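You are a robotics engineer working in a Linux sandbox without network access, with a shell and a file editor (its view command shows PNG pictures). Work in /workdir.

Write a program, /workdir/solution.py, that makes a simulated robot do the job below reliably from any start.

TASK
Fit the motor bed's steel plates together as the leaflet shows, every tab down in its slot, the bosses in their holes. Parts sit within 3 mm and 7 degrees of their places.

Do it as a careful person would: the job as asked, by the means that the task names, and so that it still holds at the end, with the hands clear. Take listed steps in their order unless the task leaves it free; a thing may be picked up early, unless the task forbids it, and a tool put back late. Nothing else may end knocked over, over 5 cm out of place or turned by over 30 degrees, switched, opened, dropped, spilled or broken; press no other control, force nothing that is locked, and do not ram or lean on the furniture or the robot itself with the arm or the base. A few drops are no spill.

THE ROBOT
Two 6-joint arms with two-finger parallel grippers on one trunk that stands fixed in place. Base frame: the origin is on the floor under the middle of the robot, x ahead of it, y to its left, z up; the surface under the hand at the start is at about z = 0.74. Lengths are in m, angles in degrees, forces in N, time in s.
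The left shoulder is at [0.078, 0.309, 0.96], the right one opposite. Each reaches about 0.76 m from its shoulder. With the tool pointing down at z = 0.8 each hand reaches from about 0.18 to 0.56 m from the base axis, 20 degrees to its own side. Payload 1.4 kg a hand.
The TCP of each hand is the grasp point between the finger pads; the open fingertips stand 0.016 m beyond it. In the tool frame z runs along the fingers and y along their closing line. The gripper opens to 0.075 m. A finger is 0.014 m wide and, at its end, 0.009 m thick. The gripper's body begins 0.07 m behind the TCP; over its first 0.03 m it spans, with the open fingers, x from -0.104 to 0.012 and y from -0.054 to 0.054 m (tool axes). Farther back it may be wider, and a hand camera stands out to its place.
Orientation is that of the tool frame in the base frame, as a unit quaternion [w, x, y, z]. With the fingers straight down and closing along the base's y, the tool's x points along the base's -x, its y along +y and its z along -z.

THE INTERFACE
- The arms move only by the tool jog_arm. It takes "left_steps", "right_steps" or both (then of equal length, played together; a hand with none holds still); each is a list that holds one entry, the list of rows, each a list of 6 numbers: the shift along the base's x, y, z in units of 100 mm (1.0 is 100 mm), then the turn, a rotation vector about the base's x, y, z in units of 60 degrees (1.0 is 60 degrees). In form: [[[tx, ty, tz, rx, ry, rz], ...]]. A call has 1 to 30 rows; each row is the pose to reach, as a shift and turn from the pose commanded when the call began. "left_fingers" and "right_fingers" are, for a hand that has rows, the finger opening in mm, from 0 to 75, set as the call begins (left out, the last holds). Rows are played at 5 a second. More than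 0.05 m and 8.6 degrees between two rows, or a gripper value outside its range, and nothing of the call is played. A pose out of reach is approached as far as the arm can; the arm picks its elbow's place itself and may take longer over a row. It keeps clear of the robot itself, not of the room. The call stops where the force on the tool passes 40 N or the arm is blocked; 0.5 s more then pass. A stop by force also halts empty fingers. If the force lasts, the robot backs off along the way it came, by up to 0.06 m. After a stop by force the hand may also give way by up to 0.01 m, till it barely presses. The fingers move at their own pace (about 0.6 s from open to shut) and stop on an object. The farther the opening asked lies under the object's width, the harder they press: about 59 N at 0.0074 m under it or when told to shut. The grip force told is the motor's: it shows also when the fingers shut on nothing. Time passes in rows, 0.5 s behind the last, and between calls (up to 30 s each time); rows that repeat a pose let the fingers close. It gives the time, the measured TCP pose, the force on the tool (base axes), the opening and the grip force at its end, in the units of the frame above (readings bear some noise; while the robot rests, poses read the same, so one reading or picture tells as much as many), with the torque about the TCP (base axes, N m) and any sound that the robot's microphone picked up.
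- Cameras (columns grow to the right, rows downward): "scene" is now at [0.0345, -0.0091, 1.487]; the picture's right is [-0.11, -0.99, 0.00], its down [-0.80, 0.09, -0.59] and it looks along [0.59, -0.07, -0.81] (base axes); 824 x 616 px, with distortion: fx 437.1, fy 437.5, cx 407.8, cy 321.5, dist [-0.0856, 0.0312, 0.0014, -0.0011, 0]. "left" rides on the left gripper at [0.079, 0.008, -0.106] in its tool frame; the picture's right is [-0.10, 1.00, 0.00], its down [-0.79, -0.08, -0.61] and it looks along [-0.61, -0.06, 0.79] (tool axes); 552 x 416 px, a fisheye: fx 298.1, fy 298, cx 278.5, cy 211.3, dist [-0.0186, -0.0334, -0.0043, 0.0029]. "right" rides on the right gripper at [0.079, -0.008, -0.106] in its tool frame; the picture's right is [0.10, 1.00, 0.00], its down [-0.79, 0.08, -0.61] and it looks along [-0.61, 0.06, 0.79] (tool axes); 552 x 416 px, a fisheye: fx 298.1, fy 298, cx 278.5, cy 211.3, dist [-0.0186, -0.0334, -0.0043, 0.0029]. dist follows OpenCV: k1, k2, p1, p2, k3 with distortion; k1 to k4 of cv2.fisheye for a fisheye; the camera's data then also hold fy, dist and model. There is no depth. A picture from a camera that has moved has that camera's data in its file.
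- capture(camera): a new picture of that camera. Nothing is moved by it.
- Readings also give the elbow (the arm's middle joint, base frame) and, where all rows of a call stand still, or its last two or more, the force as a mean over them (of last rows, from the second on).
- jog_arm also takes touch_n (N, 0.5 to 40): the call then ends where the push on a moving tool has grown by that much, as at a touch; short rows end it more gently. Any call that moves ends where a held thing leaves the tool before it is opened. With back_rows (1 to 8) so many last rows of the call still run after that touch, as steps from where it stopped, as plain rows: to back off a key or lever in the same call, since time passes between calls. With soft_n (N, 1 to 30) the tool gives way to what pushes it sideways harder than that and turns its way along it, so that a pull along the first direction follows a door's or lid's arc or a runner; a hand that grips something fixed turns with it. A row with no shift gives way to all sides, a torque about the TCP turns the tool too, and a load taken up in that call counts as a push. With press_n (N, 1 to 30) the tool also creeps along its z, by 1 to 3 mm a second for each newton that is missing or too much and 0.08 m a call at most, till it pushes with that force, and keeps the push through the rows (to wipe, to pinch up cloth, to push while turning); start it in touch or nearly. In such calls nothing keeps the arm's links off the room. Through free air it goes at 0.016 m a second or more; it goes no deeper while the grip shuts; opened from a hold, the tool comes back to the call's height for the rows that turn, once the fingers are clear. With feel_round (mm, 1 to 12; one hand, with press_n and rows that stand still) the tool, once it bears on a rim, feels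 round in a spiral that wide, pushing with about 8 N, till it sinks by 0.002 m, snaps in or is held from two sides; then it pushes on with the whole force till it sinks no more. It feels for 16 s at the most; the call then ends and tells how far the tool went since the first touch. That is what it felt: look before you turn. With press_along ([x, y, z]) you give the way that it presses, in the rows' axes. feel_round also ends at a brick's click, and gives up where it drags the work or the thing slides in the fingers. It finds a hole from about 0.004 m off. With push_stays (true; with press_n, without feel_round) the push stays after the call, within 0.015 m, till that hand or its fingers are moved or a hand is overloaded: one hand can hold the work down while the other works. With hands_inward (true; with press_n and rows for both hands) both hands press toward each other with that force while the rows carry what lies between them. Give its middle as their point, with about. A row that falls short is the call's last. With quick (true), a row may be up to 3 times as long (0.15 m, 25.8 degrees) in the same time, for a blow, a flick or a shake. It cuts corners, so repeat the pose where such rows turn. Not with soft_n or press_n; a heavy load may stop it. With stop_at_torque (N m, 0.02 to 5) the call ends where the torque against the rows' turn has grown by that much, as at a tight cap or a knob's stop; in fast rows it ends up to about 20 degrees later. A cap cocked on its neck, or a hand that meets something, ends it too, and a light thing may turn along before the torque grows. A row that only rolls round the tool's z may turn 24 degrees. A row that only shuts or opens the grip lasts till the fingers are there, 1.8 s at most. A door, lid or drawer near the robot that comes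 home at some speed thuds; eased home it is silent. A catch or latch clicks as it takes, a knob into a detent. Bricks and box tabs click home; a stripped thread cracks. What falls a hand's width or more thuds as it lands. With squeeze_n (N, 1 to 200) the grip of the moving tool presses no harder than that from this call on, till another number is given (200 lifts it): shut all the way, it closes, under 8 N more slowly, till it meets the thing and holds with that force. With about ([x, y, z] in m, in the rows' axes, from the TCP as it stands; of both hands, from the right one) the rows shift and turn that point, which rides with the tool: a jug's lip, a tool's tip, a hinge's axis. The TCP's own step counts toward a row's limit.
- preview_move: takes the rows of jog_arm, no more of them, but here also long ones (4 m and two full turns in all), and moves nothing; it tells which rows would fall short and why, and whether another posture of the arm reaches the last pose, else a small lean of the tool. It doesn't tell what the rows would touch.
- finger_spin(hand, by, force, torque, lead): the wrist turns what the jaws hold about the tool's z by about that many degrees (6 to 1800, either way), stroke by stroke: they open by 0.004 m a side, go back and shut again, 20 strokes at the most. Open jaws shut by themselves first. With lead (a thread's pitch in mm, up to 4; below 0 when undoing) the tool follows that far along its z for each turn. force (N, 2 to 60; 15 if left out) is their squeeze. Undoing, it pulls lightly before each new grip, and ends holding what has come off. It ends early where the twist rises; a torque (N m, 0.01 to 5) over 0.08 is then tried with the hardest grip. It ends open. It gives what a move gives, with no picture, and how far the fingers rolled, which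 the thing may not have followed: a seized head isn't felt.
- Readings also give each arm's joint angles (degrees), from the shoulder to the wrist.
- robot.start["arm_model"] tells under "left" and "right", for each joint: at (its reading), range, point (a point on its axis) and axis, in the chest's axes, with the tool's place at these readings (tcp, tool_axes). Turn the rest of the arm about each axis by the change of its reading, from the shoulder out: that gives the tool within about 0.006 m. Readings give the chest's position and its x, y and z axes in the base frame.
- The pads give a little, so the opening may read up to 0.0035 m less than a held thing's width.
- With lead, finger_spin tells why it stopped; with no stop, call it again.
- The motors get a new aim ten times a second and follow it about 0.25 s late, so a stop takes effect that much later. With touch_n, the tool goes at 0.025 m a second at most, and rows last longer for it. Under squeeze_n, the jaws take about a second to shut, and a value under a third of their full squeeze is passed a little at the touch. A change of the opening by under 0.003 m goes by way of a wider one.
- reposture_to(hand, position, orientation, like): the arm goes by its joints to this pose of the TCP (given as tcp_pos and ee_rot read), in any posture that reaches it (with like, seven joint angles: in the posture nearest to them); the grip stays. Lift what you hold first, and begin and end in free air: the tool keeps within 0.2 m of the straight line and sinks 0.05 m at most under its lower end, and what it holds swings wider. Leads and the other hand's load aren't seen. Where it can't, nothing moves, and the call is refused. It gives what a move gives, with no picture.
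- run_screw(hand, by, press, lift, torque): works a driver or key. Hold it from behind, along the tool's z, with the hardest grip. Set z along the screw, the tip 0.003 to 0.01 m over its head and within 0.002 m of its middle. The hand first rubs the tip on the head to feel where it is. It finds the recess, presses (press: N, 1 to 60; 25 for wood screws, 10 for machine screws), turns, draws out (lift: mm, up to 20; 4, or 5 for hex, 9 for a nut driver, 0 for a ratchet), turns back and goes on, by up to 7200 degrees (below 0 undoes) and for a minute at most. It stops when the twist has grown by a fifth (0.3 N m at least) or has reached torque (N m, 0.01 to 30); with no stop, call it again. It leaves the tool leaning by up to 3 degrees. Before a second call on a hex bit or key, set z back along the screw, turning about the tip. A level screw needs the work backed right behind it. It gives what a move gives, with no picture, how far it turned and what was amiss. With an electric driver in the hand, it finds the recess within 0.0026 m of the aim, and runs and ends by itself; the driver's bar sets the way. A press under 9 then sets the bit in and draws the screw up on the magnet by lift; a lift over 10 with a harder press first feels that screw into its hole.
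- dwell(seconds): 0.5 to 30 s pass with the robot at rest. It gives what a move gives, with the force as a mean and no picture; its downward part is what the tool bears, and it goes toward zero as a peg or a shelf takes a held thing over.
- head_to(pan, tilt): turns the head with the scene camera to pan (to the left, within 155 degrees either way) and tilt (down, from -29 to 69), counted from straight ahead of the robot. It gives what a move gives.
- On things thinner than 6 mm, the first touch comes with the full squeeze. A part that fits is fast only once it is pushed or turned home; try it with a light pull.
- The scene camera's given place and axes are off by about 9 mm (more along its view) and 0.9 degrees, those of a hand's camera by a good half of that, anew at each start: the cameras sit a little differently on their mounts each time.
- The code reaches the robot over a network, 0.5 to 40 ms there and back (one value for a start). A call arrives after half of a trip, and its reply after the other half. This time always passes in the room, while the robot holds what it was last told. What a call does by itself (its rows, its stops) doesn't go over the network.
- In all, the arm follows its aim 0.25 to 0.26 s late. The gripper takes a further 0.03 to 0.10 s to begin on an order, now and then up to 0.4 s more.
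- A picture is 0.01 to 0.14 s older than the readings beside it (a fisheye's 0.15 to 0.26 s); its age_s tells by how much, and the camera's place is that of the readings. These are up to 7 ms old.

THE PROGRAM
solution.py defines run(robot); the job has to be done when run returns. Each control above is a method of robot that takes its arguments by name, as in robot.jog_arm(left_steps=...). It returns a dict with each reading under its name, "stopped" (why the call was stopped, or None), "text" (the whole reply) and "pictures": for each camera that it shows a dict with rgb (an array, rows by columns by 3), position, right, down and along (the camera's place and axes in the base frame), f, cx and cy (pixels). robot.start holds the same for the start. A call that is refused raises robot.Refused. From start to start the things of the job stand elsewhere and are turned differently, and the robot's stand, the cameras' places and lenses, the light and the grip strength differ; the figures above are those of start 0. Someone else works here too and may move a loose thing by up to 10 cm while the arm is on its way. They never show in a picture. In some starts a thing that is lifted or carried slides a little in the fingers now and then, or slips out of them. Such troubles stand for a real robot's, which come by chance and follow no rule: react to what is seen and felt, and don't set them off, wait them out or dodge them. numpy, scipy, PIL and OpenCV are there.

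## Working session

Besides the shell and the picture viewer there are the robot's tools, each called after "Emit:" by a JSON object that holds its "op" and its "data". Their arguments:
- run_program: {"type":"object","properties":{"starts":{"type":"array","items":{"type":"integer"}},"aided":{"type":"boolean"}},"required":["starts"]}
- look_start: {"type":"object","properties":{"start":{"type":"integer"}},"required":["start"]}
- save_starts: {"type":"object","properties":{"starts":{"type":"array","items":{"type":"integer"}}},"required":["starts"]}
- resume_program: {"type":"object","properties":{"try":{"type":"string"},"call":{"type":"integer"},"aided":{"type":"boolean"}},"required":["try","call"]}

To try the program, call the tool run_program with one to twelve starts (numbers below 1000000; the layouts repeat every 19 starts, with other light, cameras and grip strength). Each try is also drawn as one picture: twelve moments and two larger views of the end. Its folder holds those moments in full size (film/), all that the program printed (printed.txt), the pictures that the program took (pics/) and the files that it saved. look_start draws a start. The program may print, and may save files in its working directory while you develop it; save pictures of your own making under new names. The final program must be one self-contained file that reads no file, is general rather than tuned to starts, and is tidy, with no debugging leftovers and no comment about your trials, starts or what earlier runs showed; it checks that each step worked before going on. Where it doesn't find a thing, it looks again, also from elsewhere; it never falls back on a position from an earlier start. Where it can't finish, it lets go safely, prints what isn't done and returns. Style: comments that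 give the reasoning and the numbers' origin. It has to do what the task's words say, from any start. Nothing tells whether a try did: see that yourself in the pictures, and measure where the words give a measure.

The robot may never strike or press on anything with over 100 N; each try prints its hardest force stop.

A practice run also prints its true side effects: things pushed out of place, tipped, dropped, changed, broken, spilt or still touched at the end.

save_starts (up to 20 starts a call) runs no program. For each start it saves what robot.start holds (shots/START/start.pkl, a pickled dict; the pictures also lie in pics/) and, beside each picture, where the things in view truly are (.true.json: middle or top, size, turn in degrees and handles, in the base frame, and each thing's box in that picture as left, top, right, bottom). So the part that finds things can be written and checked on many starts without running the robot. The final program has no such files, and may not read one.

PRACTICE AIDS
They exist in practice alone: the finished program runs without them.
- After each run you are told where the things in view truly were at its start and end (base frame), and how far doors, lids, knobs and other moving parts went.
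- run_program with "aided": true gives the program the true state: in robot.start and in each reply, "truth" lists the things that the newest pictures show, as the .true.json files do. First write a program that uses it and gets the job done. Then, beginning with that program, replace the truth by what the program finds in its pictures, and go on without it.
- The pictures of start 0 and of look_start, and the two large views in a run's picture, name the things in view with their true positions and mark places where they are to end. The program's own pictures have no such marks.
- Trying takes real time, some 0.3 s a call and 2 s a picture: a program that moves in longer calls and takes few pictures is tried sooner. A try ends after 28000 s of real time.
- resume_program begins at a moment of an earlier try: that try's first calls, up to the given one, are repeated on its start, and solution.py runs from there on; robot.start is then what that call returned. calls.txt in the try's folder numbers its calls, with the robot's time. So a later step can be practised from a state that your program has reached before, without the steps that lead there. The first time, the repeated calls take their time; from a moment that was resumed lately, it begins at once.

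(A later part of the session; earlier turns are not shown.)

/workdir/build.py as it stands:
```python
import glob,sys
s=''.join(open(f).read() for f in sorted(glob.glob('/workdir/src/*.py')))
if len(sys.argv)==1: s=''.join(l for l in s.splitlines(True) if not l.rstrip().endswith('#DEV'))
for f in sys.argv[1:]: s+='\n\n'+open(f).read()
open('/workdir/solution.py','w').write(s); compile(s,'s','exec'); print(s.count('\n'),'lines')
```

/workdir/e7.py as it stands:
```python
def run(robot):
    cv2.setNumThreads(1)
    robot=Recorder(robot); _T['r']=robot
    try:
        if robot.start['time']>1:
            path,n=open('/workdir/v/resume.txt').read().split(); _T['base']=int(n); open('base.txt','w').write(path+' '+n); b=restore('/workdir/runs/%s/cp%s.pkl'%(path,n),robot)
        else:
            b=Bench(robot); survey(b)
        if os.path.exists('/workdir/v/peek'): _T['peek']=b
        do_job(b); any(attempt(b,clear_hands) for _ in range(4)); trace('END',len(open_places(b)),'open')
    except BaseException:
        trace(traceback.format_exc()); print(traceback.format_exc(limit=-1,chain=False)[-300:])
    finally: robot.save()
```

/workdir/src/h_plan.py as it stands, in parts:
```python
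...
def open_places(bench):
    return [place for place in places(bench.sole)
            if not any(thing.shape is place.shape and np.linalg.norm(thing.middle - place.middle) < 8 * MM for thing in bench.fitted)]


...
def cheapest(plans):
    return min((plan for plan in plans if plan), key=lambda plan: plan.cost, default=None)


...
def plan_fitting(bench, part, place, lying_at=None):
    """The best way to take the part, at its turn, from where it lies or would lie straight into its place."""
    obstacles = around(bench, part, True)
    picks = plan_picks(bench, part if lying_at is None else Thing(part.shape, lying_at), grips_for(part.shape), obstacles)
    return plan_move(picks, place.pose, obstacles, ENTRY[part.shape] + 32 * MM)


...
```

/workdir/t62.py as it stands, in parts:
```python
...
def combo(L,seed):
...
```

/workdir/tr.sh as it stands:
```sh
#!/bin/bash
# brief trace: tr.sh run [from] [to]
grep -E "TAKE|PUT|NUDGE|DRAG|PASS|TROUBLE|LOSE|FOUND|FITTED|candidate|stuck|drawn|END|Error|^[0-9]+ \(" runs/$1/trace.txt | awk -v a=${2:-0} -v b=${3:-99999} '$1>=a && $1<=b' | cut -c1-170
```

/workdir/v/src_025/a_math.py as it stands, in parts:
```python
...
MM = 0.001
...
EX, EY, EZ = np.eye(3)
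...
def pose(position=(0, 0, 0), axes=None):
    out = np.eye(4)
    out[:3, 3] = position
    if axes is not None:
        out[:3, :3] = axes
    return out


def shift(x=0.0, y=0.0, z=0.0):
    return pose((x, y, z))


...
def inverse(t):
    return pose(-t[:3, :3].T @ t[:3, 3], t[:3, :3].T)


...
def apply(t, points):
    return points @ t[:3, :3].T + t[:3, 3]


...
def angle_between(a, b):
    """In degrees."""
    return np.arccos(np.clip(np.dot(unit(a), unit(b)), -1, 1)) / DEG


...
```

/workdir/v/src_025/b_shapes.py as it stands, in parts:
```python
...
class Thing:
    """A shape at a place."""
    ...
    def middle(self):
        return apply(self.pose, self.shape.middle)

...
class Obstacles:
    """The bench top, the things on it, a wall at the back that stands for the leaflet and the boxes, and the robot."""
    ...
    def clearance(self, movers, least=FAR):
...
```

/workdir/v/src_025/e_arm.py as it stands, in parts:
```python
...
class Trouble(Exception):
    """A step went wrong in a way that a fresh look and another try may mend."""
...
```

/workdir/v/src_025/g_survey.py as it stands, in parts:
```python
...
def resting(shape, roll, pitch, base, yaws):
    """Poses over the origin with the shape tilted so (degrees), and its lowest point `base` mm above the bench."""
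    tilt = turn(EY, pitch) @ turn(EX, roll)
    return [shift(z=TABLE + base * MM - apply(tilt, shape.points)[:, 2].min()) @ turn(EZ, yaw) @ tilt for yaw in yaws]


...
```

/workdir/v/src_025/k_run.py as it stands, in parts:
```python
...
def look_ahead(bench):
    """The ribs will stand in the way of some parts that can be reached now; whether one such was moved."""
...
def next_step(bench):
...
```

```bash
cd /workdir && cat t61.py; python3 build.py rec.py e7.py; ls v/stop v/peek 2>&1 | cut -c1-60
```

```text
# dry run from the first checkpoints of real runs
exec(open('t36.py').read().split('for s in map')[0])
def first_cp(run):
    for n in sorted(int(os.path.basename(f)[2:-4]) for f in glob.glob('/workdir/runs/%s/cp*.pkl'%run)):
        class R: start=pickle.load(open('/workdir/shots/0/start.pkl','rb'))
        b=restore('/workdir/runs/%s/cp%d.pkl'%(run,n),R)
        if not b.missing: return b
def dry(b,name):
    global out
    t0=time.process_time(); out=[]; n=0
    while open_places(b) and n<50:
        n+=1
        try: next_step(b)
        except Trouble as e:
            out.append('TROUBLE(%s)'%e); n+=8
    print(name,'OK' if not open_places(b) else 'FAIL',*out,'%.0fs'%(time.process_time()-t0),flush=True)
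if __name__=='__main__':
  for run in sys.argv[1:]: dry(first_cp(run),run+' L%d'%(int(run.split('start')[1])%19))
2846 lines
ls: cannot access 'v/stop': No such file or directory
ls: cannot access 'v/peek': No such file or directory
```

```bash
cd /workdir && cat t36.py; cat > t65.py <<'E'
# dry runs with one plate fallen at a random point of its way
exec(open('t62.py').read().split("if __name__")[0])
def drop(b,t,spot,rng):
    """rest the plate flat or leaning at about this spot; None if it does not rest"""
    others=[o for o in b.things if o is not t]; ob=Obstacles(others)
    yaw=rng.uniform(0,360); best=None
    for roll in range(60,121,6):
        for pitch in range(-18,19,6):
            P=resting(t.shape,roll,pitch,0,[yaw])[0]; P=shift(*(spot-apply(P,t.shape.middle)[:2]))@P
            z=0.09
            while z>0:
                c=ob.clearance([Thing(t.shape,shift(z=z)@P)])
                if c<0.6*MM: break
                z-=max(c*0.9,0.5*MM)
            P=shift(z=max(z,0))@P; h=apply(P,t.shape.middle)[2]
            if best is None or h<best[0]: best=(h,P)
    return best[1]
def stage(L,seed,k):
    b,name=combo(L,seed); rng=np.random.default_rng(seed*1000+L*10+k); global out; out=[]; n=0
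    while len(b.fitted)<k or look_ahead(b) and not b.fitted:
        n+=1
        try: next_step(b)
        except Trouble: pass
        if n>30: return
    place=open_places(b)[0]; plan=cheapest(plan_fitting(b,t,place) for t in b.loose if t.shape is place.shape); t=plan.thing
    f=rng.uniform(0,1); spot=t.middle[:2]*(1-f)+place.middle[:2]*f+rng.normal(size=2)*0.025; spot[0]=max(spot[0],b.edge+0.02)
    t.pose=drop(b,t,spot,rng); where=t.middle; tilt=angle_between(np.abs(t.pose[2,1])*EZ+np.hypot(*t.pose[:2,1])*EX,EZ); out=[]; n=0; t0=time.process_time()
    while len(b.fitted)<=k and n<30:
        n+=1
        try: next_step(b)
        except Trouble as e:
            out.append('TROUBLE(%s)'%e); n+=8
    print(name,k,t.shape.name,'f%.2f'%f,where.round(3),'tilt %d'%tilt,'OK' if len(b.fitted)>k else 'FAIL',*out,'%.0fs'%(time.process_time()-t0),flush=True)
if __name__=='__main__':
  if len(sys.argv)==4: stage(*map(int,sys.argv[1:]))
  else:
    for seed in map(int,sys.argv[1].split(',')):
      for L in (8,4,14,6,17):
        for k in range(8): stage(L,seed,k)
E
timeout 500 python3 t65.py 8 1 6
```

```text
# dry run of the whole job's planning: take/put_down/drag/set_in just teleport
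exec(open('t30.py').read().split('if __name__')[0])
def d(p): return '%s%s%d:%.0f'%(p.thing.shape.name[-4].upper(),p.arm.hand[0],-round(np.arctan2(p.grip.tool[0,2],-p.grip.tool[2,2])/DEG),p.cost)
def take(b,p):
    p.thing.pose=p.start; p.arm.held=p.thing; p.arm.grip=inverse(p.grip.tool); p.thing.tried.append((p.arm.hand,p.grip.tool))
    if p.thing.shape not in PLATES or p.cost>4: out.append(d(p))
def put_down(b,arm,goal): t=arm.held; t.pose=goal; arm.held=None; out[-1]+='>%.2f,%.2f%s'%(*goal[:2,3],'L'*int(lying(t)))
def set_in(b,arm,home):
    t=arm.held; t.pose=home; arm.held=None; assert accept(b,t,home)
    if len(b.fitted) in (1,8): out.append('|')
def drag(b,t,pointer,path): t.pose=trailing(path[:11][-1]); out.append('DRAG%s%d/%d'%(pointer.arm.hand[0],pointer.spin,len(path)))
def nudge(b,t,st): step=st.way*(st.length-st.idle); t.pose=pose(step)@t.pose; out.append('NUDGE%s%d f%d %s'%(st.pointer.arm.hand[0],st.pointer.spin,st.force,step.round(3)))
for s in map(int,sys.argv[1:]):
    b=fake_bench(s); t0=time.process_time(); out=[]
    try:
        for n in range(40):
            if open_places(b): next_step(b)
    except Trouble as e: out.append('FAIL %s %s'%(e,[(t.middle.round(2),int(lying(t))) for t in b.loose]))
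    print(s,*out,'%.0fs'%(time.process_time()-t0),flush=True)Traceback (most recent call last):
  File "/workdir/t65.py", line 2, in <module>
    exec(open('t62.py').read().split("if __name__")[0])
    ~~~~^^^^^^^^^^^^^^^^^^^^^^^^^^^^^^^^^^^^^^^^^^^^^^^
  File "<string>", line 2
    exec(open('t61.py').read().split("
                                     ^
SyntaxError: unterminated string literal (detected at line 2)
```

```bash
cd /workdir && python3 - <<'E'
s=open('t65.py').read()
s=s.replace('''exec(open('t62.py').read().split("if __name__")[0])''','''exec(open('t62.py').read().rsplit("if __na"+"me__",1)[0])
def hand_over(b,offer,plan):
    t=offer.thing; offer.arm.held=None; t.pose=plan.start; plan.arm.held=t; plan.arm.grip=inverse(plan.grip.tool); out.append('PASS'+d(plan))
def search(b): raise Trouble('search')''')
open('t65.py','w').write(s)
E
timeout 500 python3 t65.py 8 1 6 && (nohup nice -n 19 python3 t65.py 1,2 > v/t65.out 2>&1 &)
```

```text
L8/1 19 6 lifting eye f0.83 [ 0.33 -0.15  0.75] tilt 5 OK NUDGEl45 f10 [0.05 0.   0.  ] NUDGEl45 f10 [-0.04 -0.03  0.  ] 22s
```

Emit:
{"op": "run_program", "data": {"starts": [72,83,76,77,79,81,85,68,73]}}

```text
start 72: the program ran to its end; ended at 1892 s after 624 calls; force stops 0; side effects: none; picture: runs/027_start72/film.png
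truly, at the start (base frame, m): square middle rib middle [0.391, 0.372, 0.779], turned 8.0 degrees; long rib middle [0.335, -0.252, 0.78], turned -11.0 degrees; sloped end rib middle [0.383, 0.423, 0.783], turned 8.0 degrees; lifting eye middle [0.296, -0.189, 0.78], turned -11.0 degrees; top rail middle [0.528, -0.019, 0.75], turned -179.0 degrees; square middle rib middle [0.398, 0.32, 0.779], turned 8.0 degrees; long rib middle [0.325, -0.306, 0.78], turned -11.0 degrees; sloped end rib middle [0.406, 0.269, 0.783], turned 8.0 degrees; lifting eye middle [0.395, -0.207, 0.78], turned -11.0 degrees; top rail middle [0.262, 0.039, 0.751], turned 67.0 degrees; round boss middle [0.589, 0.044, 0.751], turned 165.0 degrees; round boss middle [0.567, -0.107, 0.751], turned 134.0 degrees; round boss middle [0.622, -0.2, 0.751], turned 123.0 degrees; round boss middle [0.296, -0.092, 0.759], turned -176.0 degrees; long plate stand middle [0.335, -0.252, 0.753], turned -101.0 degrees; short plate stand middle [0.394, 0.346, 0.753], turned -82.0 degrees
truly, at the end (base frame, m): square middle rib middle [0.325, -0.01, 0.779], turned 0.0 degrees; long rib middle [0.297, 0.015, 0.772], turned 90.0 degrees; sloped end rib middle [0.325, -0.06, 0.776], turned 0.0 degrees; lifting eye middle [0.325, -0.11, 0.772], turned 0.0 degrees; top rail middle [0.278, 0.015, 0.807], turned -90.0 degrees; square middle rib middle [0.325, 0.04, 0.779], turned 0.0 degrees; long rib middle [0.353, 0.014, 0.772], turned 90.0 degrees; sloped end rib middle [0.325, 0.09, 0.776], turned 0.0 degrees; lifting eye middle [0.325, 0.14, 0.772], turned 0.0 degrees; top rail middle [0.37, 0.014, 0.807], turned 90.0 degrees; round boss middle [0.278, -0.034, 0.816], turned 74.0 degrees; round boss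 middle [0.37, -0.036, 0.816], turned 179.0 degrees; round boss middle [0.37, 0.064, 0.816], turned 129.0 degrees; round boss middle [0.275, 0.071, 0.822], turned -113.0 degrees; short plate stand middle [0.394, 0.347, 0.753], turned -82.0 degrees; long plate stand middle [0.335, -0.252, 0.753], turned -101.0 degrees
the lifting eye slipped out of the fingers
the top rail did not come between the fingers as it should
the round boss slipped out of the fingers
the right arm: stopped in row 1 (right hand): the held thing left the tool; the commanded pose is now the measured one
the round boss cannot be taken as it lies
the round boss cannot be taken as it lies
the round boss cannot be taken as it lies
the round boss cannot be taken as it lies
the round boss cannot be taken as it lies
the round boss cannot be taken as it lies
the round boss cannot be taken as it lies
the round boss is not right down

start 83: the program ran to its end; ended at 1658 s after 615 calls; force stops 0; side effects: none; picture: runs/027_start83/film.png
truly, at the start (base frame, m): square middle rib middle [0.448, 0.32, 0.779], turned 1.0 degrees; long rib middle [0.48, -0.321, 0.78], turned -2.0 degrees; sloped end rib middle [0.447, 0.372, 0.783], turned 1.0 degrees; lifting eye middle [0.431, -0.265, 0.78], turned -2.0 degrees; top rail middle [0.559, -0.044, 0.751], turned -135.0 degrees; square middle rib middle [0.45, 0.268, 0.779], turned 1.0 degrees; long rib middle [0.478, -0.376, 0.78], turned -2.0 degrees; sloped end rib middle [0.451, 0.216, 0.783], turned 1.0 degrees; lifting eye middle [0.531, -0.268, 0.78], turned -2.0 degrees; top rail middle [0.741, 0.077, 0.743], turned 90.0 degrees; round boss middle [0.519, 0.182, 0.75], turned 179.0 degrees; round boss middle [0.805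, -0.238, 0.751], turned -14.0 degrees; round boss middle [0.361, -0.087, 0.751], turned -82.0 degrees; round boss middle [0.546, 0.064, 0.759], turned -178.0 degrees; long plate stand middle [0.48, -0.321, 0.753], turned -92.0 degrees; sole plate middle [0.475, 0.015, 0.744], turned -90.0 degrees
truly, at the end (base frame, m): square middle rib middle [0.474, 0.04, 0.779], turned 0.0 degrees; long rib middle [0.447, 0.015, 0.772], turned 90.0 degrees; sloped end rib middle [0.475, 0.09, 0.776], turned 0.0 degrees; lifting eye middle [0.475, -0.11, 0.772], turned 0.0 degrees; top rail middle [0.428, 0.014, 0.808], turned -90.0 degrees; square middle rib middle [0.474, -0.01, 0.779], turned 0.0 degrees; long rib middle [0.503, 0.015, 0.772], turned 90.0 degrees; sloped end rib middle [0.475, -0.06, 0.776], turned 0.0 degrees; lifting eye middle [0.475, 0.14, 0.772], turned 0.0 degrees; top rail middle [0.52, 0.015, 0.808], turned 90.0 degrees; round boss middle [0.428, 0.065, 0.816], turned 37.0 degrees; round boss middle [0.428, -0.036, 0.816], turned 61.0 degrees; round boss middle [0.52, 0.065, 0.816], turned -60.0 degrees; round boss middle [0.52, -0.035, 0.816], turned -131.0 degrees; short plate stand middle [0.449, 0.294, 0.753], turned -89.0 degrees; long plate stand middle [0.48, -0.321, 0.753], turned -92.0 degrees
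the round boss has slid too far in the fingers
no clear way for the left arm
no clear way for the left arm
no clear way for the left arm
no clear way for the left arm
the round boss has slid too far in the fingers

start 76: the program ran to its end; ended at 1903 s after 705 calls; force stops 0; side effects: none; picture: runs/027_start76/film.png
truly, at the start (base frame, m): square middle rib middle [0.537, 0.297, 0.779], turned -3.0 degrees; long rib middle [0.445, -0.342, 0.78], turned -11.0 degrees; sloped end rib middle [0.54, 0.349, 0.783], turned -3.0 degrees; lifting eye middle [0.407, -0.278, 0.78], turned -11.0 degrees; top rail middle [0.443, 0.068, 0.751], turned -2.0 degrees; square middle rib middle [0.534, 0.245, 0.779], turned -3.0 degrees; long rib middle [0.434, -0.396, 0.78], turned -11.0 degrees; sloped end rib middle [0.531, 0.193, 0.783], turned -3.0 degrees; lifting eye middle [0.505, -0.298, 0.78], turned -11.0 degrees; top rail middle [0.696, 0.051, 0.743], turned 83.0 degrees; round boss middle [0.386, -0.111, 0.758], turned 179.0 degrees; round boss middle [0.48, -0.016, 0.759], turned 86.0 degrees; round boss middle [0.546, -0.082, 0.751], turned 134.0 degrees; round boss middle [0.552, -0.205, 0.751], turned 1.0 degrees; long plate stand middle [0.445, -0.342, 0.753], turned -101.0 degrees; sole plate middle [0.425, -0.035, 0.744], turned -90.0 degrees
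truly, at the end (base frame, m): square middle rib middle [0.425, -0.01, 0.779], turned 0.0 degrees; long rib middle [0.453, -0.035, 0.772], turned 90.0 degrees; sloped end rib middle [0.425, -0.11, 0.776], turned 0.0 degrees; lifting eye middle [0.425, -0.16, 0.772], turned 0.0 degrees; top rail middle [0.47, -0.034, 0.807], turned -90.0 degrees; square middle rib middle [0.425, -0.06, 0.779], turned 0.0 degrees; long rib middle [0.397, -0.035, 0.772], turned 90.0 degrees; sloped end rib middle [0.425, 0.04, 0.776], turned 0.0 degrees; lifting eye middle [0.425, 0.09, 0.772], turned 1.0 degrees; top rail middle [0.378, -0.035, 0.807], turned 90.0 degrees; round boss middle [0.47, 0.016, 0.816], turned -104.0 degrees; round boss middle [0.378, 0.015, 0.816], turned -66.0 degrees; round boss middle [0.378, -0.086, 0.816], turned -8.0 degrees; round boss middle [0.47, -0.084, 0.816], turned 63.0 degrees; long plate stand middle [0.445, -0.342, 0.753], turned -101.0 degrees; short plate stand middle [0.536, 0.271, 0.753], turned -93.0 degrees
the top rail did not come between the fingers as it should
the right arm: the pose is out of reach

start 77: the program ran to its end; ended at 3002 s after 1026 calls; force stops 0; side effects: none; picture: runs/027_start77/film.png
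truly, at the start (base frame, m): square middle rib middle [0.435, 0.298, 0.779], turned 5.0 degrees; long rib middle [0.469, -0.311, 0.78], turned -1.0 degrees; sloped end rib middle [0.431, 0.349, 0.783], turned 5.0 degrees; lifting eye middle [0.419, -0.255, 0.78], turned -1.0 degrees; top rail middle [0.481, -0.172, 0.751], turned 168.0 degrees; square middle rib middle [0.44, 0.246, 0.779], turned 5.0 degrees; long rib middle [0.468, -0.366, 0.78], turned -1.0 degrees; sloped end rib middle [0.444, 0.194, 0.783], turned 5.0 degrees; lifting eye middle [0.519, -0.256, 0.78], turned -1.0 degrees; top rail middle [0.658, 0.166, 0.757], turned -98.0 degrees; round boss middle [0.44, -0.071, 0.759], turned -19.0 degrees; round boss middle [0.675, -0.122, 0.751], turned 105.0 degrees; round boss middle [0.531, 0.043, 0.751], turned 164.0 degrees; round boss middle [0.401, -0.466, 0.751], turned 35.0 degrees; long plate stand middle [0.469, -0.311, 0.753], turned -91.0 degrees; sole plate middle [0.425, -0.035, 0.744], turned -90.0 degrees
truly, at the end (base frame, m): square middle rib middle [0.424, -0.01, 0.779], turned 0.0 degrees; long rib middle [0.453, -0.035, 0.772], turned 90.0 degrees; sloped end rib middle [0.425, 0.04, 0.776], turned 0.0 degrees; lifting eye middle [0.423, -0.122, 0.779], turned 0.0 degrees; top rail middle [0.47, -0.035, 0.807], turned 90.0 degrees; square middle rib middle [0.424, -0.06, 0.779], turned 0.0 degrees; long rib middle [0.397, -0.035, 0.772], turned 90.0 degrees; sloped end rib middle [0.425, -0.11, 0.776], turned 0.0 degrees; lifting eye middle [0.425, 0.09, 0.772], turned 0.0 degrees; top rail middle [0.594, 0.263, 0.743], turned -67.0 degrees; round boss middle [0.447, 0.434, 0.751], turned -120.0 degrees; round boss middle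 [0.675, -0.122, 0.751], turned 105.0 degrees; round boss middle [0.531, 0.043, 0.751], turned 164.0 degrees; round boss middle [0.401, -0.466, 0.751], turned 35.0 degrees; long plate stand middle [0.469, -0.311, 0.753], turned -91.0 degrees; short plate stand middle [0.437, 0.272, 0.753], turned -85.0 degrees
the round boss slipped out of the fingers
the sloped end rib slipped out of the fingers
the lifting eye slipped out of the fingers
the left arm: stopped in row 1 (right hand): the held thing left the tool; the commanded pose is now the measured one
the lifting eye did not come between the fingers as it should
the lifting eye did not come between the fingers as it should
the lifting eye did not come between the fingers as it should
the lifting eye did not come between the fingers as it should
the lifting eye may have come out of its place
the lifting eye is not quite where it was
the lifting eye did not come between the fingers as it should
the lifting eye did not come between the fingers as it should
the lifting eye is not quite where it was
the lifting eye did not come between the fingers as it should
the lifting eye did not come between the fingers as it should
the lifting eye is not where it was
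the right arm: the pose is out of reach
the lifting eye did not come between the fingers as it should
the lifting eye did not come between the fingers as it should
the lifting eye did not come between the fingers as it should
the lifting eye did not come between the fingers as it should
the lifting eye did not come between the fingers as it should
the lifting eye did not come between the fingers as it should
the lifting eye did not come between the fingers as it should
a lifting eye is nowhere to be seen

start 79: the program ran to its end; ended at 1300 s after 471 calls; force stops 0; side effects: none; picture: runs/027_start79/film.png
truly, at the start (base frame, m): square middle rib middle [0.332, 0.324, 0.779], turned -3.0 degrees; long rib middle [0.342, -0.291, 0.78], turned 3.0 degrees; sloped end rib middle [0.335, 0.376, 0.783], turned -3.0 degrees; lifting eye middle [0.289, -0.239, 0.78], turned 3.0 degrees; top rail middle [0.321, 0.115, 0.751], turned -32.0 degrees; square middle rib middle [0.329, 0.272, 0.779], turned -3.0 degrees; long rib middle [0.345, -0.346, 0.78], turned 3.0 degrees; sloped end rib middle [0.326, 0.221, 0.783], turned -3.0 degrees; lifting eye middle [0.389, -0.233, 0.78], turned 3.0 degrees; top rail middle [0.531, 0.185, 0.753], turned -4.0 degrees; round boss middle [0.567, -0.179, 0.751], turned -140.0 degrees; round boss middle [0.464, -0.023, 0.751], turned -17.0 degrees; round boss middle [0.456, -0.115, 0.75], turned 105.0 degrees; round boss middle [0.22, -0.074, 0.751], turned 124.0 degrees; long plate stand middle [0.342, -0.291, 0.753], turned -87.0 degrees; sole plate middle [0.325, 0.015, 0.744], turned -90.0 degrees
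truly, at the end (base frame, m): square middle rib middle [0.325, 0.04, 0.779], turned 0.0 degrees; long rib middle [0.297, 0.015, 0.772], turned 90.0 degrees; sloped end rib middle [0.325, -0.06, 0.776], turned 0.0 degrees; lifting eye middle [0.325, -0.11, 0.772], turned 0.0 degrees; top rail middle [0.37, 0.015, 0.808], turned -90.0 degrees; square middle rib middle [0.325, -0.01, 0.779], turned 0.0 degrees; long rib middle [0.353, 0.015, 0.772], turned 90.0 degrees; sloped end rib middle [0.325, 0.09, 0.776], turned 0.0 degrees; lifting eye middle [0.325, 0.14, 0.772], turned 0.0 degrees; top rail middle [0.278, 0.016, 0.808], turned -90.0 degrees; round boss middle [0.37, 0.064, 0.816], turned -67.0 degrees; round boss middle [0.37, -0.036, 0.816], turned 172.0 degrees; round boss middle [0.279, 0.066, 0.816], turned -154.0 degrees; round boss middle [0.278, -0.034, 0.816], turned 155.0 degrees; short plate stand middle [0.33, 0.298, 0.753], turned -93.0 degrees; long plate stand middle [0.342, -0.291, 0.753], turned -87.0 degrees

start 81: the program ran to its end; ended at 1683 s after 602 calls; force stops 0; side effects: none; picture: runs/027_start81/film.png
truly, at the start (base frame, m): square middle rib middle [0.492, 0.322, 0.779], turned -4.0 degrees; long rib middle [0.51, -0.277, 0.78], turned -5.0 degrees; sloped end rib middle [0.496, 0.374, 0.783], turned -4.0 degrees; lifting eye middle [0.464, -0.218, 0.78], turned -5.0 degrees; top rail middle [0.45, 0.116, 0.751], turned -175.0 degrees; square middle rib middle [0.488, 0.27, 0.779], turned -4.0 degrees; long rib middle [0.505, -0.332, 0.78], turned -5.0 degrees; sloped end rib middle [0.483, 0.218, 0.783], turned -4.0 degrees; lifting eye middle [0.564, -0.226, 0.78], turned -5.0 degrees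; top rail middle [0.706, 0.14, 0.755], turned 102.0 degrees; round boss middle [0.721, -0.088, 0.751], turned -7.0 degrees; round boss middle [0.66, -0.296, 0.751], turned 109.0 degrees; round boss middle [0.596, -0.001, 0.751], turned -1.0 degrees; round boss middle [0.612, -0.157, 0.751], turned 52.0 degrees; short plate stand middle [0.49, 0.296, 0.753], turned -94.0 degrees; long plate stand middle [0.51, -0.277, 0.753], turned -95.0 degrees
truly, at the end (base frame, m): square middle rib middle [0.475, -0.01, 0.779], turned 0.0 degrees; long rib middle [0.503, 0.015, 0.772], turned 90.0 degrees; sloped end rib middle [0.475, -0.06, 0.776], turned 0.0 degrees; lifting eye middle [0.475, -0.11, 0.772], turned 0.0 degrees; top rail middle [0.428, 0.015, 0.808], turned -90.0 degrees; square middle rib middle [0.475, 0.04, 0.779], turned 0.0 degrees; long rib middle [0.447, 0.015, 0.772], turned 90.0 degrees; sloped end rib middle [0.475, 0.09, 0.776], turned 0.0 degrees; lifting eye middle [0.475, 0.14, 0.772], turned 1.0 degrees; top rail middle [0.52, 0.015, 0.808], turned 90.0 degrees; round boss middle [0.428, -0.035, 0.816], turned -35.0 degrees; round boss middle [0.52, 0.065, 0.816], turned 136.0 degrees; round boss middle [0.428, 0.065, 0.816], turned 86.0 degrees; round boss middle [0.473, -0.023, 0.759], turned 90.0 degrees; short plate stand middle [0.49, 0.296, 0.753], turned -94.0 degrees
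the top rail slipped out of the fingers

start 85: the program ran to its end; ended at 1617 s after 612 calls; force stops 1, the hardest at 40 N; side effects: none; picture: runs/027_start85/film.png
truly, at the start (base frame, m): square middle rib middle [0.478, 0.351, 0.779], turned 24.0 degrees; long rib middle [0.452, -0.251, 0.78], turned -3.0 degrees; sloped end rib middle [0.457, 0.398, 0.783], turned 24.0 degrees; lifting eye middle [0.405, -0.193, 0.78], turned -3.0 degrees; top rail middle [0.577, -0.074, 0.755], turned -9.0 degrees; square middle rib middle [0.499, 0.303, 0.779], turned 24.0 degrees; long rib middle [0.45, -0.306, 0.78], turned -3.0 degrees; sloped end rib middle [0.52, 0.255, 0.783], turned 24.0 degrees; lifting eye middle [0.505, -0.198, 0.78], turned -3.0 degrees; top rail middle [0.705, 0.127, 0.743], turned 92.0 degrees; round boss middle [0.398, 0.053, 0.759], turned -114.0 degrees; round boss middle [0.382, 0.127, 0.759], turned 39.0 degrees; round boss middle [0.32, -0.006, 0.75], turned 91.0 degrees; round boss middle [0.314, -0.129, 0.75], turned -92.0 degrees; long plate stand middle [0.452, -0.251, 0.753], turned -93.0 degrees; sole plate middle [0.425, 0.015, 0.744], turned -90.0 degrees
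truly, at the end (base frame, m): square middle rib middle [0.425, 0.04, 0.779], turned 0.0 degrees; long rib middle [0.397, 0.015, 0.772], turned 90.0 degrees; sloped end rib middle [0.425, 0.09, 0.776], turned 0.0 degrees; lifting eye middle [0.425, -0.11, 0.772], turned 0.0 degrees; top rail middle [0.47, 0.014, 0.808], turned -90.0 degrees; square middle rib middle [0.425, -0.01, 0.779], turned 0.0 degrees; long rib middle [0.453, 0.015, 0.772], turned 90.0 degrees; sloped end rib middle [0.425, -0.06, 0.776], turned 0.0 degrees; lifting eye middle [0.425, 0.14, 0.772], turned 0.0 degrees; top rail middle [0.379, 0.016, 0.808], turned -91.0 degrees; round boss middle [0.47, -0.036, 0.816], turned -155.0 degrees; round boss middle [0.47, 0.064, 0.816], turned 57.0 degrees; round boss middle [0.38, 0.065, 0.816], turned -71.0 degrees; round boss middle [0.378, -0.035, 0.816], turned -109.0 degrees; short plate stand middle [0.488, 0.327, 0.753], turned -66.0 degrees; long plate stand middle [0.452, -0.251, 0.753], turned -93.0 degrees
the left arm: stopped in row 8 (left hand): the force on the tool passed its limit at 40 N (the readings are from after the stop); the commanded pose is now the measured one
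the round boss does not go in
no clear way for the right arm
no clear way for the right arm

start 68: the program ran to its end; ended at 1667 s after 611 calls; force stops 0; side effects: none; picture: runs/027_start68/film.png
truly, at the start (base frame, m): square middle rib middle [0.477, 0.254, 0.779], turned 0.0 degrees; long rib middle [0.423, -0.408, 0.78], turned -5.0 degrees; sloped end rib middle [0.477, 0.306, 0.783], turned 0.0 degrees; lifting eye middle [0.378, -0.349, 0.78], turned -5.0 degrees; top rail middle [0.379, -0.041, 0.751], turned 138.0 degrees; square middle rib middle [0.476, 0.202, 0.779], turned 0.0 degrees; long rib middle [0.418, -0.463, 0.78], turned -5.0 degrees; sloped end rib middle [0.476, 0.15, 0.783], turned 0.0 degrees; lifting eye middle [0.478, -0.358, 0.78], turned -5.0 degrees; top rail middle [0.658, -0.028, 0.75], turned 122.0 degrees; round boss middle [0.674, 0.154, 0.751], turned 44.0 degrees; round boss middle [0.688, -0.31, 0.751], turned -122.0 degrees; round boss middle [0.419, -0.199, 0.759], turned 66.0 degrees; round boss middle [0.558, -0.237, 0.751], turned -116.0 degrees; long plate stand middle [0.423, -0.408, 0.753], turned -95.0 degrees; sole plate middle [0.425, -0.085, 0.744], turned -90.0 degrees
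truly, at the end (base frame, m): square middle rib middle [0.425, -0.06, 0.779], turned 0.0 degrees; long rib middle [0.453, -0.085, 0.772], turned 90.0 degrees; sloped end rib middle [0.425, -0.01, 0.775], turned 0.0 degrees; lifting eye middle [0.425, -0.21, 0.772], turned 0.0 degrees; top rail middle [0.47, -0.085, 0.808], turned 90.0 degrees; square middle rib middle [0.425, -0.11, 0.779], turned 0.0 degrees; long rib middle [0.397, -0.085, 0.772], turned 90.0 degrees; sloped end rib middle [0.425, -0.16, 0.776], turned 0.0 degrees; lifting eye middle [0.425, 0.04, 0.772], turned 0.0 degrees; top rail middle [0.378, -0.085, 0.808], turned 90.0 degrees; round boss middle [0.379, -0.135, 0.816], turned 21.0 degrees; round boss middle [0.378, -0.034, 0.816], turned -98.0 degrees; round boss middle [0.471, -0.135, 0.816], turned 159.0 degrees; round boss middle [0.47, -0.035, 0.816], turned -110.0 degrees; long plate stand middle [0.423, -0.408, 0.753], turned -95.0 degrees; large gear middle [0.375, 0.83, 0.751], turned 180.0 degrees
the round boss does not go in

start 73: the program ran to its end; ended at 1842 s after 655 calls; force stops 0; side effects: none; picture: runs/027_start73/film.png
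truly, at the start (base frame, m): square middle rib middle [0.475, 0.358, 0.779], turned 37.0 degrees; long rib middle [0.488, -0.247, 0.78], turned 2.0 degrees; sloped end rib middle [0.444, 0.399, 0.783], turned 37.0 degrees; lifting eye middle [0.436, -0.194, 0.78], turned 2.0 degrees; top rail middle [0.748, 0.118, 0.743], turned -86.0 degrees; square middle rib middle [0.506, 0.316, 0.779], turned 37.0 degrees; long rib middle [0.49, -0.302, 0.78], turned 2.0 degrees; sloped end rib middle [0.538, 0.275, 0.783], turned 37.0 degrees; lifting eye middle [0.536, -0.19, 0.78], turned 2.0 degrees; top rail middle [0.666, -0.048, 0.755], turned -173.0 degrees; round boss middle [0.75, -0.148, 0.751], turned -100.0 degrees; round boss middle [0.397, 0.016, 0.759], turned 43.0 degrees; round boss middle [0.375, -0.037, 0.751], turned 96.0 degrees; round boss middle [0.475, 0.074, 0.759], turned 97.0 degrees; short plate stand middle [0.491, 0.337, 0.753], turned -53.0 degrees; long plate stand middle [0.488, -0.247, 0.753], turned -88.0 degrees
truly, at the end (base frame, m): square middle rib middle [0.475, 0.04, 0.779], turned 0.0 degrees; long rib middle [0.503, 0.015, 0.772], turned 90.0 degrees; sloped end rib middle [0.475, 0.09, 0.776], turned 0.0 degrees; lifting eye middle [0.475, -0.11, 0.772], turned 0.0 degrees; top rail middle [0.428, 0.016, 0.807], turned -90.0 degrees; square middle rib middle [0.474, -0.01, 0.779], turned 0.0 degrees; long rib middle [0.447, 0.015, 0.772], turned 90.0 degrees; sloped end rib middle [0.475, -0.06, 0.776], turned 0.0 degrees; lifting eye middle [0.475, 0.14, 0.772], turned 0.0 degrees; top rail middle [0.52, 0.014, 0.807], turned -90.0 degrees; round boss middle [0.428, 0.066, 0.816], turned 43.0 degrees; round boss middle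 [0.52, -0.036, 0.816], turned 110.0 degrees; round boss middle [0.428, -0.034, 0.816], turned -179.0 degrees; round boss middle [0.521, 0.064, 0.816], turned -16.0 degrees; short plate stand middle [0.491, 0.337, 0.753], turned -53.0 degrees
the round boss slipped out of the fingers
the right arm: stopped in row 1 (right hand): the held thing left the tool; the commanded pose is now the measured one
the top rail slipped out of the fingers
the right arm: stopped in row 1 (right hand): the held thing left the tool; the commanded pose is now the measured one
the top rail is not where it was
the top rail slipped out of the fingers
the right arm: the pose is out of reach
the round boss is not where it was
```

```bash
cd /workdir; ./tr.sh 027_start81 380 | cut -c1-140; tail -42 runs/027_start81/trace.txt | cut -c1-140; cat v/t65.out | cut -c1-200
```

```text
381 FITTED top rail [-0.66 -0.27 -0.18 0.46 -0.07 -0.45] 0.68 522
383 TAKE top rail right 3.88 34.00 [3.42 0.00 -14.43 0.00 -20.00 0.00]
390 TROUBLE the top rail slipped out of the fingers
390 LOSE top rail [0.495 -0.053 0.849]
408 LOSE lifting eye [0.496 -0.116 0.772]
408 candidate lifting eye [0.471 -0.241 0.770] [-0.634 0.740 0.222] 0.34
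408 candidate top rail [0.495 -0.076 0.809] [0.10 -0.12 0.99] 0.80
408 FOUND top rail [0.495 -0.076 0.809] [0.10 -0.12 0.99]
457 FOUND lifting eye [0.496 -0.115 0.772] [-0.01 0.02 1.00]
457 TAKE top rail right 4.89 34.00 [-6.58 0.00 -14.43 0.00 -20.00 0.00]
481 FITTED top rail [-0.33 0.50 0.19 -0.08 -0.03 0.12] 0.83 507
482 TAKE round boss right 1.45 21.60 [6.43 0.00 -11.26 0.00 -40.00 0.00]
512 FITTED round boss [-0.52 -0.52 -0.17 -0.29 -1.06 -0.08] 0.76 142
513 TAKE round boss right 1.44 21.60 [6.43 0.00 -11.26 0.00 -40.00 0.00]
538 FITTED round boss [-0.71 -0.02 0.35 0.82 -1.59 -0.09] 0.70 198
540 TAKE round boss right 5.79 21.60 [8.29 0.00 -13.75 0.00 -56.00 0.00]
569 FITTED round boss [0.08 -0.25 0.02 -0.41 -1.51 -0.01] 0.83 147
570 TAKE round boss left 6.08 21.60 [6.43 0.00 -11.26 0.00 -40.00 0.00]
600 FITTED round boss [-0.20 0.52 -0.13 0.23 -1.06 0.05] 0.81 162
602 END 0 open
569     square middle rib [-0.28 0.11 0.44 -0.29 0.57 0.06] 0.76 183 misfit [1.07 0.25]
569     square middle rib [0.07 0.42 0.10 0.20 0.10 0.18] 0.75 185 misfit [0.21 0.34]
569     sloped end rib [0.12 -0.01 0.67 -0.22 0.19 0.25] 0.76 148 misfit [0.95 0.21]
569     sloped end rib [-0.38 0.35 -0.17 0.22 0.20 0.08] 0.76 202 misfit [0.12 0.40]
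569     lifting eye [0.28 0.09 -0.33 -0.09 0.25 0.28] 0.68 116 misfit [-0.22 0.42]
569     top rail [0.42 -0.18 -0.71 1.28 -0.12 0.07] 0.74 359 misfit [-0.15 0.46]
569     lifting eye [-0.01 -0.38 -0.11 -0.14 0.02 -0.12] 0.73 131 misfit [-0.09 0.31]
569     top rail [0.07 0.43 0.12 -0.34 -0.08 0.11] 0.80 614 misfit [0.35 0.43]
569     round boss [0.05 0.18 1.26 -0.14 0.47 -0.01] 0.19 88 misfit [0.14 0.89]
569     round boss [-0.16 0.34 -0.82 -0.74 -0.50 -0.01] 0.75 71 misfit [-0.65 0.34]
569     round boss [0.09 -0.20 -0.09 -0.13 -1.82 -0.00] 0.83 116 misfit [0.26 0.25]
569 checkpoint 567 t 1575.60 wall 2586 cpu 301 MB 315
570 TAKE round boss left 6.08 21.60 [6.43 0.00 -11.26 0.00 -40.00 0.00]
572 near round boss [1.14 -0.42 -1.04 -1.74 -0.68 0.00] 0.68 142
574 miss [1.45 1.49 5.48 -0.15 0.07 -0.25]
575 width 19.90
577 watch 24.25
580 held (1 1) [-1.86 -0.10 -0.96 -0.00 1.15 0.04] 0.63 165 drift [0.40 -0.13 -0.01 0.05 0.22 0.06]
580   high [-0.72 1.22 41.40 -0.23 0.16 -0.56] goal [-0.501 0.206 0.095]
587 held (1 1) [0.00 0.10 0.17 0.00 -0.07 0.01] 0.63 151 drift [-0.01 -0.88 -0.03 0.03 0.12 -0.02]
587   hover [0.03 0.39 -1.15 -0.07 -0.13 -0.06] 1.25
592   press [0.00 0.00 -3.50] -> [-1.80 1.71 5.83 -6.12 -6.07 0.06]
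593   press [-2.44 2.51 -3.50] -> [-2.18 3.32 4.20 -6.13 -6.32 0.19]
594   press [0.00 0.00 -6.30] -> [-2.43 1.96 0.59 -6.56 -6.04 0.14]
595   press [-0.00 -0.00 -4.00] -> [-0.46 1.16 -0.44 -0.31 -0.34 0.23]
597 let go, spring [0.27 -1.21 0.81 -0.01 -0.14 -0.02]
600 FITTED round boss [-0.20 0.52 -0.13 0.23 -1.06 0.05] 0.81 162
600     long rib [0.08 0.04 -0.14 1.32 0.19 -0.37] 0.56 223 misfit [0.25 0.64]
600     long rib [-0.23 -0.06 0.65 -1.47 -0.00 0.02] 0.55 106 misfit [0.72 0.72]
600     square middle rib [-0.03 0.25 -0.00 -0.03 -0.02 0.17] 0.74 183 misfit [0.02 0.26]
600     square middle rib [-0.21 0.35 0.02 0.12 0.11 0.23] 0.77 164 misfit [0.14 0.33]
600     sloped end rib [-0.23 0.12 0.27 -0.03 0.81 0.26] 0.74 164 misfit [1.38 0.17]
600     sloped end rib [-0.13 0.09 -0.00 -0.12 0.51 -0.03] 0.76 176 misfit [0.70 0.16]
600     lifting eye [0.40 0.06 -0.35 -0.18 0.27 0.73] 0.74 123 misfit [-0.23 0.55]
600     top rail [0.39 -0.41 -0.57 0.91 -0.04 0.11] 0.72 340 misfit [-0.23 0.56]
600     lifting eye [0.13 -0.32 -0.36 0.17 0.07 -0.10] 0.76 114 misfit [-0.32 0.44]
600     top rail [0.29 0.30 -0.03 -0.44 0.04 0.01] 0.75 593 misfit [0.16 0.42]
600     round boss [0.06 0.14 1.87 -0.24 1.52 -0.02] 0.35 85 misfit [0.14 0.89]
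600     round boss [-0.09 0.11 -0.81 -0.54 -0.57 -0.00] 0.76 65 misfit [-0.66 0.12]
600     round boss [-0.14 -0.20 -0.06 -0.11 -0.71 0.00] 0.76 120 misfit [0.08 0.24]
600     round boss [-0.18 0.72 -0.21 -0.10 -1.07 0.00] 0.80 120 misfit [-0.01 0.73]
602 END 0 open
L8/1 19 0 long rib f0.91 [ 0.35 -0.03  0.75] tilt 0 OK  r0:5 PASS l10:6 | 2s
L8/1 19 1 long rib f0.45 [ 0.36 -0.21  0.79] tilt 30 OK  r0:6 PASS l20:2>0.40,0.56 9s
L8/1 19 2 square middle rib f0.69 [0.34 0.05 0.8 ] tilt 30 FAIL TROUBLE(the square middle rib cannot be taken as it lies) TROUBLE(the square middle rib cannot be taken as it lies) TROUBLE(the square m
L8/1 19 3 square middle rib f0.40 [0.34 0.27 0.82] tilt 0 OK PASS r20:7>0.39,-0.33 4s
L8/1 19 4 sloped end rib f0.84 [ 0.37 -0.01  0.81] tilt 0 OK PASS r20:7>0.37,-0.27 6s
L8/1 19 5 sloped end rib f0.85 [0.36 0.1  0.81] tilt 0 OK PASS r20:7>0.37,-0.27 4s
L8/1 19 6 lifting eye f0.83 [ 0.33 -0.15  0.75] tilt 5 OK NUDGEl45 f10 [0.05 0.   0.  ] NUDGEl45 f10 [-0.04 -0.03  0.  ] 15s
L8/1 19 7 lifting eye f0.49 [ 0.39 -0.02  0.81] tilt 8 OK  r0:7>0.37,-0.27 | 2s
L4/1 54 0 long rib f0.83 [ 0.43 -0.01  0.76] tilt 0 OK PASS r10:7>0.44,-0.56 Rl-20:2>0.45,0.51 | 9s
L4/1 54 1 long rib f0.90 [ 0.41 -0.03  0.79] tilt 18 OK PASS l10:7>0.47,0.16 7s
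L4/1 54 2 square middle rib f0.36 [0.36 0.15 0.77] tilt 30 OK  l0:5 PASS r10:7>0.44,-0.53 8s
L4/1 54 3 square middle rib f0.17 [0.43 0.3  0.8 ] tilt 21 OK PASS r10:7>0.44,-0.53 9s
L4/1 54 4 sloped end rib f0.01 [0.4  0.23 0.77] tilt 0 OK 1s
L4/1 54 5 sloped end rib f0.85 [0.39 0.14 0.75] tilt 0 OK  l-90:6 PASS r-10:7>0.43,-0.26 5s
L4/1 54 6 lifting eye f0.09 [ 0.41 -0.19  0.77] tilt 0 OK 1s
L4/1 54 7 lifting eye f0.55 [0.46 0.   0.81] tilt 13 OK  l0:8>0.44,0.24 | 1s
L14/1 27 0 long rib f0.13 [ 0.4  -0.13  0.79] tilt 34 OK | 1s
L14/1 27 1 long rib f0.18 [ 0.37 -0.27  0.79] tilt 18 OK PASS l0:7 3s
L14/1 27 2 square middle rib f0.05 [0.47 0.35 0.8 ] tilt 34 OK 1s
L14/1 27 3 square middle rib f0.84 [0.4  0.18 0.8 ] tilt 34 OK  r-60:14>0.39,-0.23 4s
L14/1 27 4 sloped end rib f0.75 [0.38 0.08 0.81] tilt 5 OK  l90:4 PASS r20:7 PASS l-60:8>0.45,0.48 5s
L14/1 27 5 sloped end rib f0.44 [0.43 0.24 0.76] tilt 8 OK  l-90:5 PASS r-50:7>0.40,-0.29 8s
L14/1 27 6 lifting eye f0.42 [ 0.37 -0.13  0.74] tilt 0 OK 1s
L14/1 27 7 lifting eye f0.61 [0.38 0.06 0.81] tilt 0 FAIL NUDGEl45 f10 [0.   0.05 0.  ] NUDGEl45 f10 [0.   0.05 0.  ] NUDGEl45 f10 [0.   0.08 0.  ] NUDGEr45 f10 [-0.04  0.03  0.  ] NUDGEr45 f10 [0.   
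L6/1 48 0 long rib f0.98 [ 0.43 -0.06  0.75] tilt 0 OK  r0:5 PASS l10:7>0.43,0.53 | 8s
L6/1 48 1 long rib f0.62 [ 0.4  -0.15  0.75] tilt 0 OK  r90:4 PASS l-50:7 PASS r-60:3>0.42,-0.39 6s
L6/1 48 2 square middle rib f0.65 [0.44 0.04 0.81] tilt 0 OK PASS r20:8 PASS l-60:8 3s
L6/1 48 3 square middle rib f0.96 [ 0.4  -0.03  0.81] tilt 5 OK  l90:4 PASS r20:7 PASS l-60:8 5s
L6/1 48 4 sloped end rib f0.26 [0.45 0.1  0.77] tilt 21 OK PASS r20:7 PASS l-60:8 7s
L6/1 48 5 sloped end rib f1.00 [0.38 0.08 0.79] tilt 34 OK  l0:5 PASS r10:7>0.43,-0.50 5s
L6/1 48 6 lifting eye f0.42 [ 0.4  -0.22  0.74] tilt 0 OK 0s
L6/1 48 7 lifting eye f0.92 [0.44 0.06 0.8 ] tilt 32 FAIL NUDGEr45 f10 [-0.04  0.03  0.  ] NUDGEl45 f10 [-0.03  0.04  0.  ] NUDGEl45 f10 [-0.   -0.05  0.  ] NUDGEl45 f10 [0.   0.05 0.  ] NUDGEl45 f10 
L17/1 24 0 long rib f0.19 [ 0.5  -0.28  0.81] tilt 21 OK Rl-20:5>0.59,0.24 PASS l20:7 | 8s
L17/1 24 1 long rib f0.64 [ 0.45 -0.11  0.77] tilt 30 OK  r-90:6 PASS l20:7 PASS r-60:8>0.50,-0.28 9s
L17/1 24 2 square middle rib f0.89 [0.49 0.06 0.81] tilt 0 OK PASS r20:7 PASS l-60:8 5s
L17/1 24 3 square middle rib f0.62 [0.52 0.15 0.76] tilt 18 OK  l90:11 PASS r20:7 PASS l-60:8 11s
L17/1 24 4 sloped end rib f0.52 [0.45 0.1  0.81] tilt 29 OK  r-20:9 1s
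L17/1 24 5 sloped end rib f0.72 [0.47 0.15 0.75] tilt 0 OK  l-90:6 PASS r0:1>0.60,-0.42 8s
L17/1 24 6 lifting eye f0.80 [ 0.51 -0.14  0.75] tilt 11 OK NUDGEl45 f10 [-0.04 -0.03  0.  ] 9s
L17/1 24 7 lifting eye f0.18 [ 0.53 -0.18  0.76] tilt 23 OK  r0:9>0.50,-0.28 | 1s
L8/2 64 0 long rib f0.11 [ 0.39 -0.24  0.81] tilt 25 OK | 4s
L8/2 64 1 long rib f0.35 [ 0.41 -0.21  0.8 ] tilt 34 OK  l-20:7 0s
L8/2 64 2 square middle rib f0.46 [0.41 0.19 0.76] tilt 17 OK  l-90:5 PASS r-50:7>0.41,-0.32 8s
L8/2 64 3 square middle rib f0.97 [0.37 0.08 0.81] tilt 0 OK  l-90:4 PASS r-50:7>0.41,-0.32 5s
L8/2 64 4 sloped end rib f0.87 [0.37 0.   0.81] tilt 0 OK PASS l20:8 PASS r-60:8>0.41,-0.32 9s
L8/2 64 5 sloped end rib f0.61 [0.41 0.17 0.79] tilt 21 OK  r-60:16 0s
L8/2 64 6 lifting eye f0.08 [ 0.32 -0.19  0.76] tilt 24 OK 1s
L8/2 64 7 lifting eye f0.42 [ 0.42 -0.05  0.81] tilt 30 FAIL NUDGEl45 f10 [0.03 0.04 0.  ] NUDGEl45 f10 [0.   0.05 0.  ] NUDGEl45 f10 [0.   0.05 0.  ] NUDGEl45 f10 [-0.03  0.04  0.  ] NUDGEl45 f10 [-0
L4/2 56 0 long rib f0.69 [ 0.42 -0.1   0.78] tilt 18 OK  l-90:4 PASS r20:7 PASS l-60:8 PASS r-50:2 PASS l-60:9 PASS r-50:2>0.41,-0.57 Rl-20:2>0.45,0.51 | 17s
L4/2 56 1 long rib f0.58 [ 0.47 -0.14  0.79] tilt 21 OK  r-90:5 PASS l-10:6 3s
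L4/2 56 2 square middle rib f0.53 [0.41 0.1  0.8 ] tilt 32 OK  r-30:11 1s
L4/2 56 3 square middle rib f0.84 [0.41 0.1  0.81] tilt 8 OK PASS r20:7 PASS l-60:8 5s
L4/2 56 4 sloped end rib f0.45 [0.43 0.1  0.81] tilt 0 OK  l-90:4 PASS r20:7 PASS l-60:8 5s
L4/2 56 5 sloped end rib f0.92 [0.4  0.07 0.81] tilt 8 OK PASS r0:7>0.43,-0.25 4s
L4/2 56 6 lifting eye f0.42 [ 0.47 -0.16  0.76] tilt 16 OK  r0:8>0.43,-0.25 2s
L4/2 56 7 lifting eye f0.49 [0.39 0.   0.81] tilt 13 FAIL TROUBLE(the lifting eye cannot be taken as it lies) TROUBLE(the lifting eye cannot be taken as it lies)>0.44,0.25>0.41,0.41>0.43,0.30  l-10:6>
L14/2 19 0 long rib f0.35 [ 0.43 -0.17  0.8 ] tilt 34 OK | 2s
L14/2 19 1 long rib f0.13 [ 0.39 -0.16  0.8 ] tilt 30 OK  r-20:12 1s
L14/2 19 2 square middle rib f0.05 [0.43 0.33 0.81] tilt 17 OK  l0:5 2s
L14/2 19 3 square middle rib f0.60 [0.4  0.2  0.78] tilt 34 OK  l-90:7 PASS r-30:7 PASS l-60:8 PASS r-50:2 PASS l-60:9 PASS r-50:2>0.47,-0.36>0.36,-0.25>0.36,-0.25>0.36,-0.25>0.36,-0.25>0.36,-0.25>0.3
L14/2 19 4 sloped end rib f0.18 [0.4  0.28 0.77] tilt 8 OK PASS r20:8>0.36,-0.25 6s
L14/2 19 5 sloped end rib f0.82 [0.37 0.23 0.75] tilt 0 OK  l90:5 PASS r20:7>0.36,-0.25 4s
L14/2 19 6 lifting eye f0.12 [ 0.33 -0.16  0.75] tilt 11 OK 1s
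L14/2 19 7 lifting eye f0.30 [ 0.37 -0.06  0.8 ] tilt 17 OK  r0:7>0.36,-0.25 | 2s
L6/2 48 0 long rib f0.98 [ 0.43 -0.04  0.75] tilt 0 OK  r0:5 PASS l0:7>0.42,0.55 | 6s
L6/2 48 1 long rib f0.15 [ 0.4  -0.32  0.79] tilt 16 OK  r0:5 PASS l10:1>0.43,0.55 10s
L6/2 48 2 square middle rib f0.88 [ 0.46 -0.01  0.81] tilt 17 OK  l-90:5 PASS r10:7>0.43,-0.50 5s
L6/2 48 3 square middle rib f0.32 [0.44 0.18 0.82] tilt 25 OK  r-50:14 0s
L6/2 48 4 sloped end rib f0.65 [ 0.42 -0.    0.81] tilt 8 OK  r-90:4 PASS l20:7 PASS r-60:8 3s
L6/2 48 5 sloped end rib f0.75 [0.41 0.09 0.77] tilt 30 OK  l0:6 PASS r0:7>0.42,-0.33 3s
L6/2 48 6 lifting eye f0.01 [ 0.36 -0.27  0.77] tilt 0 OK 1s
```

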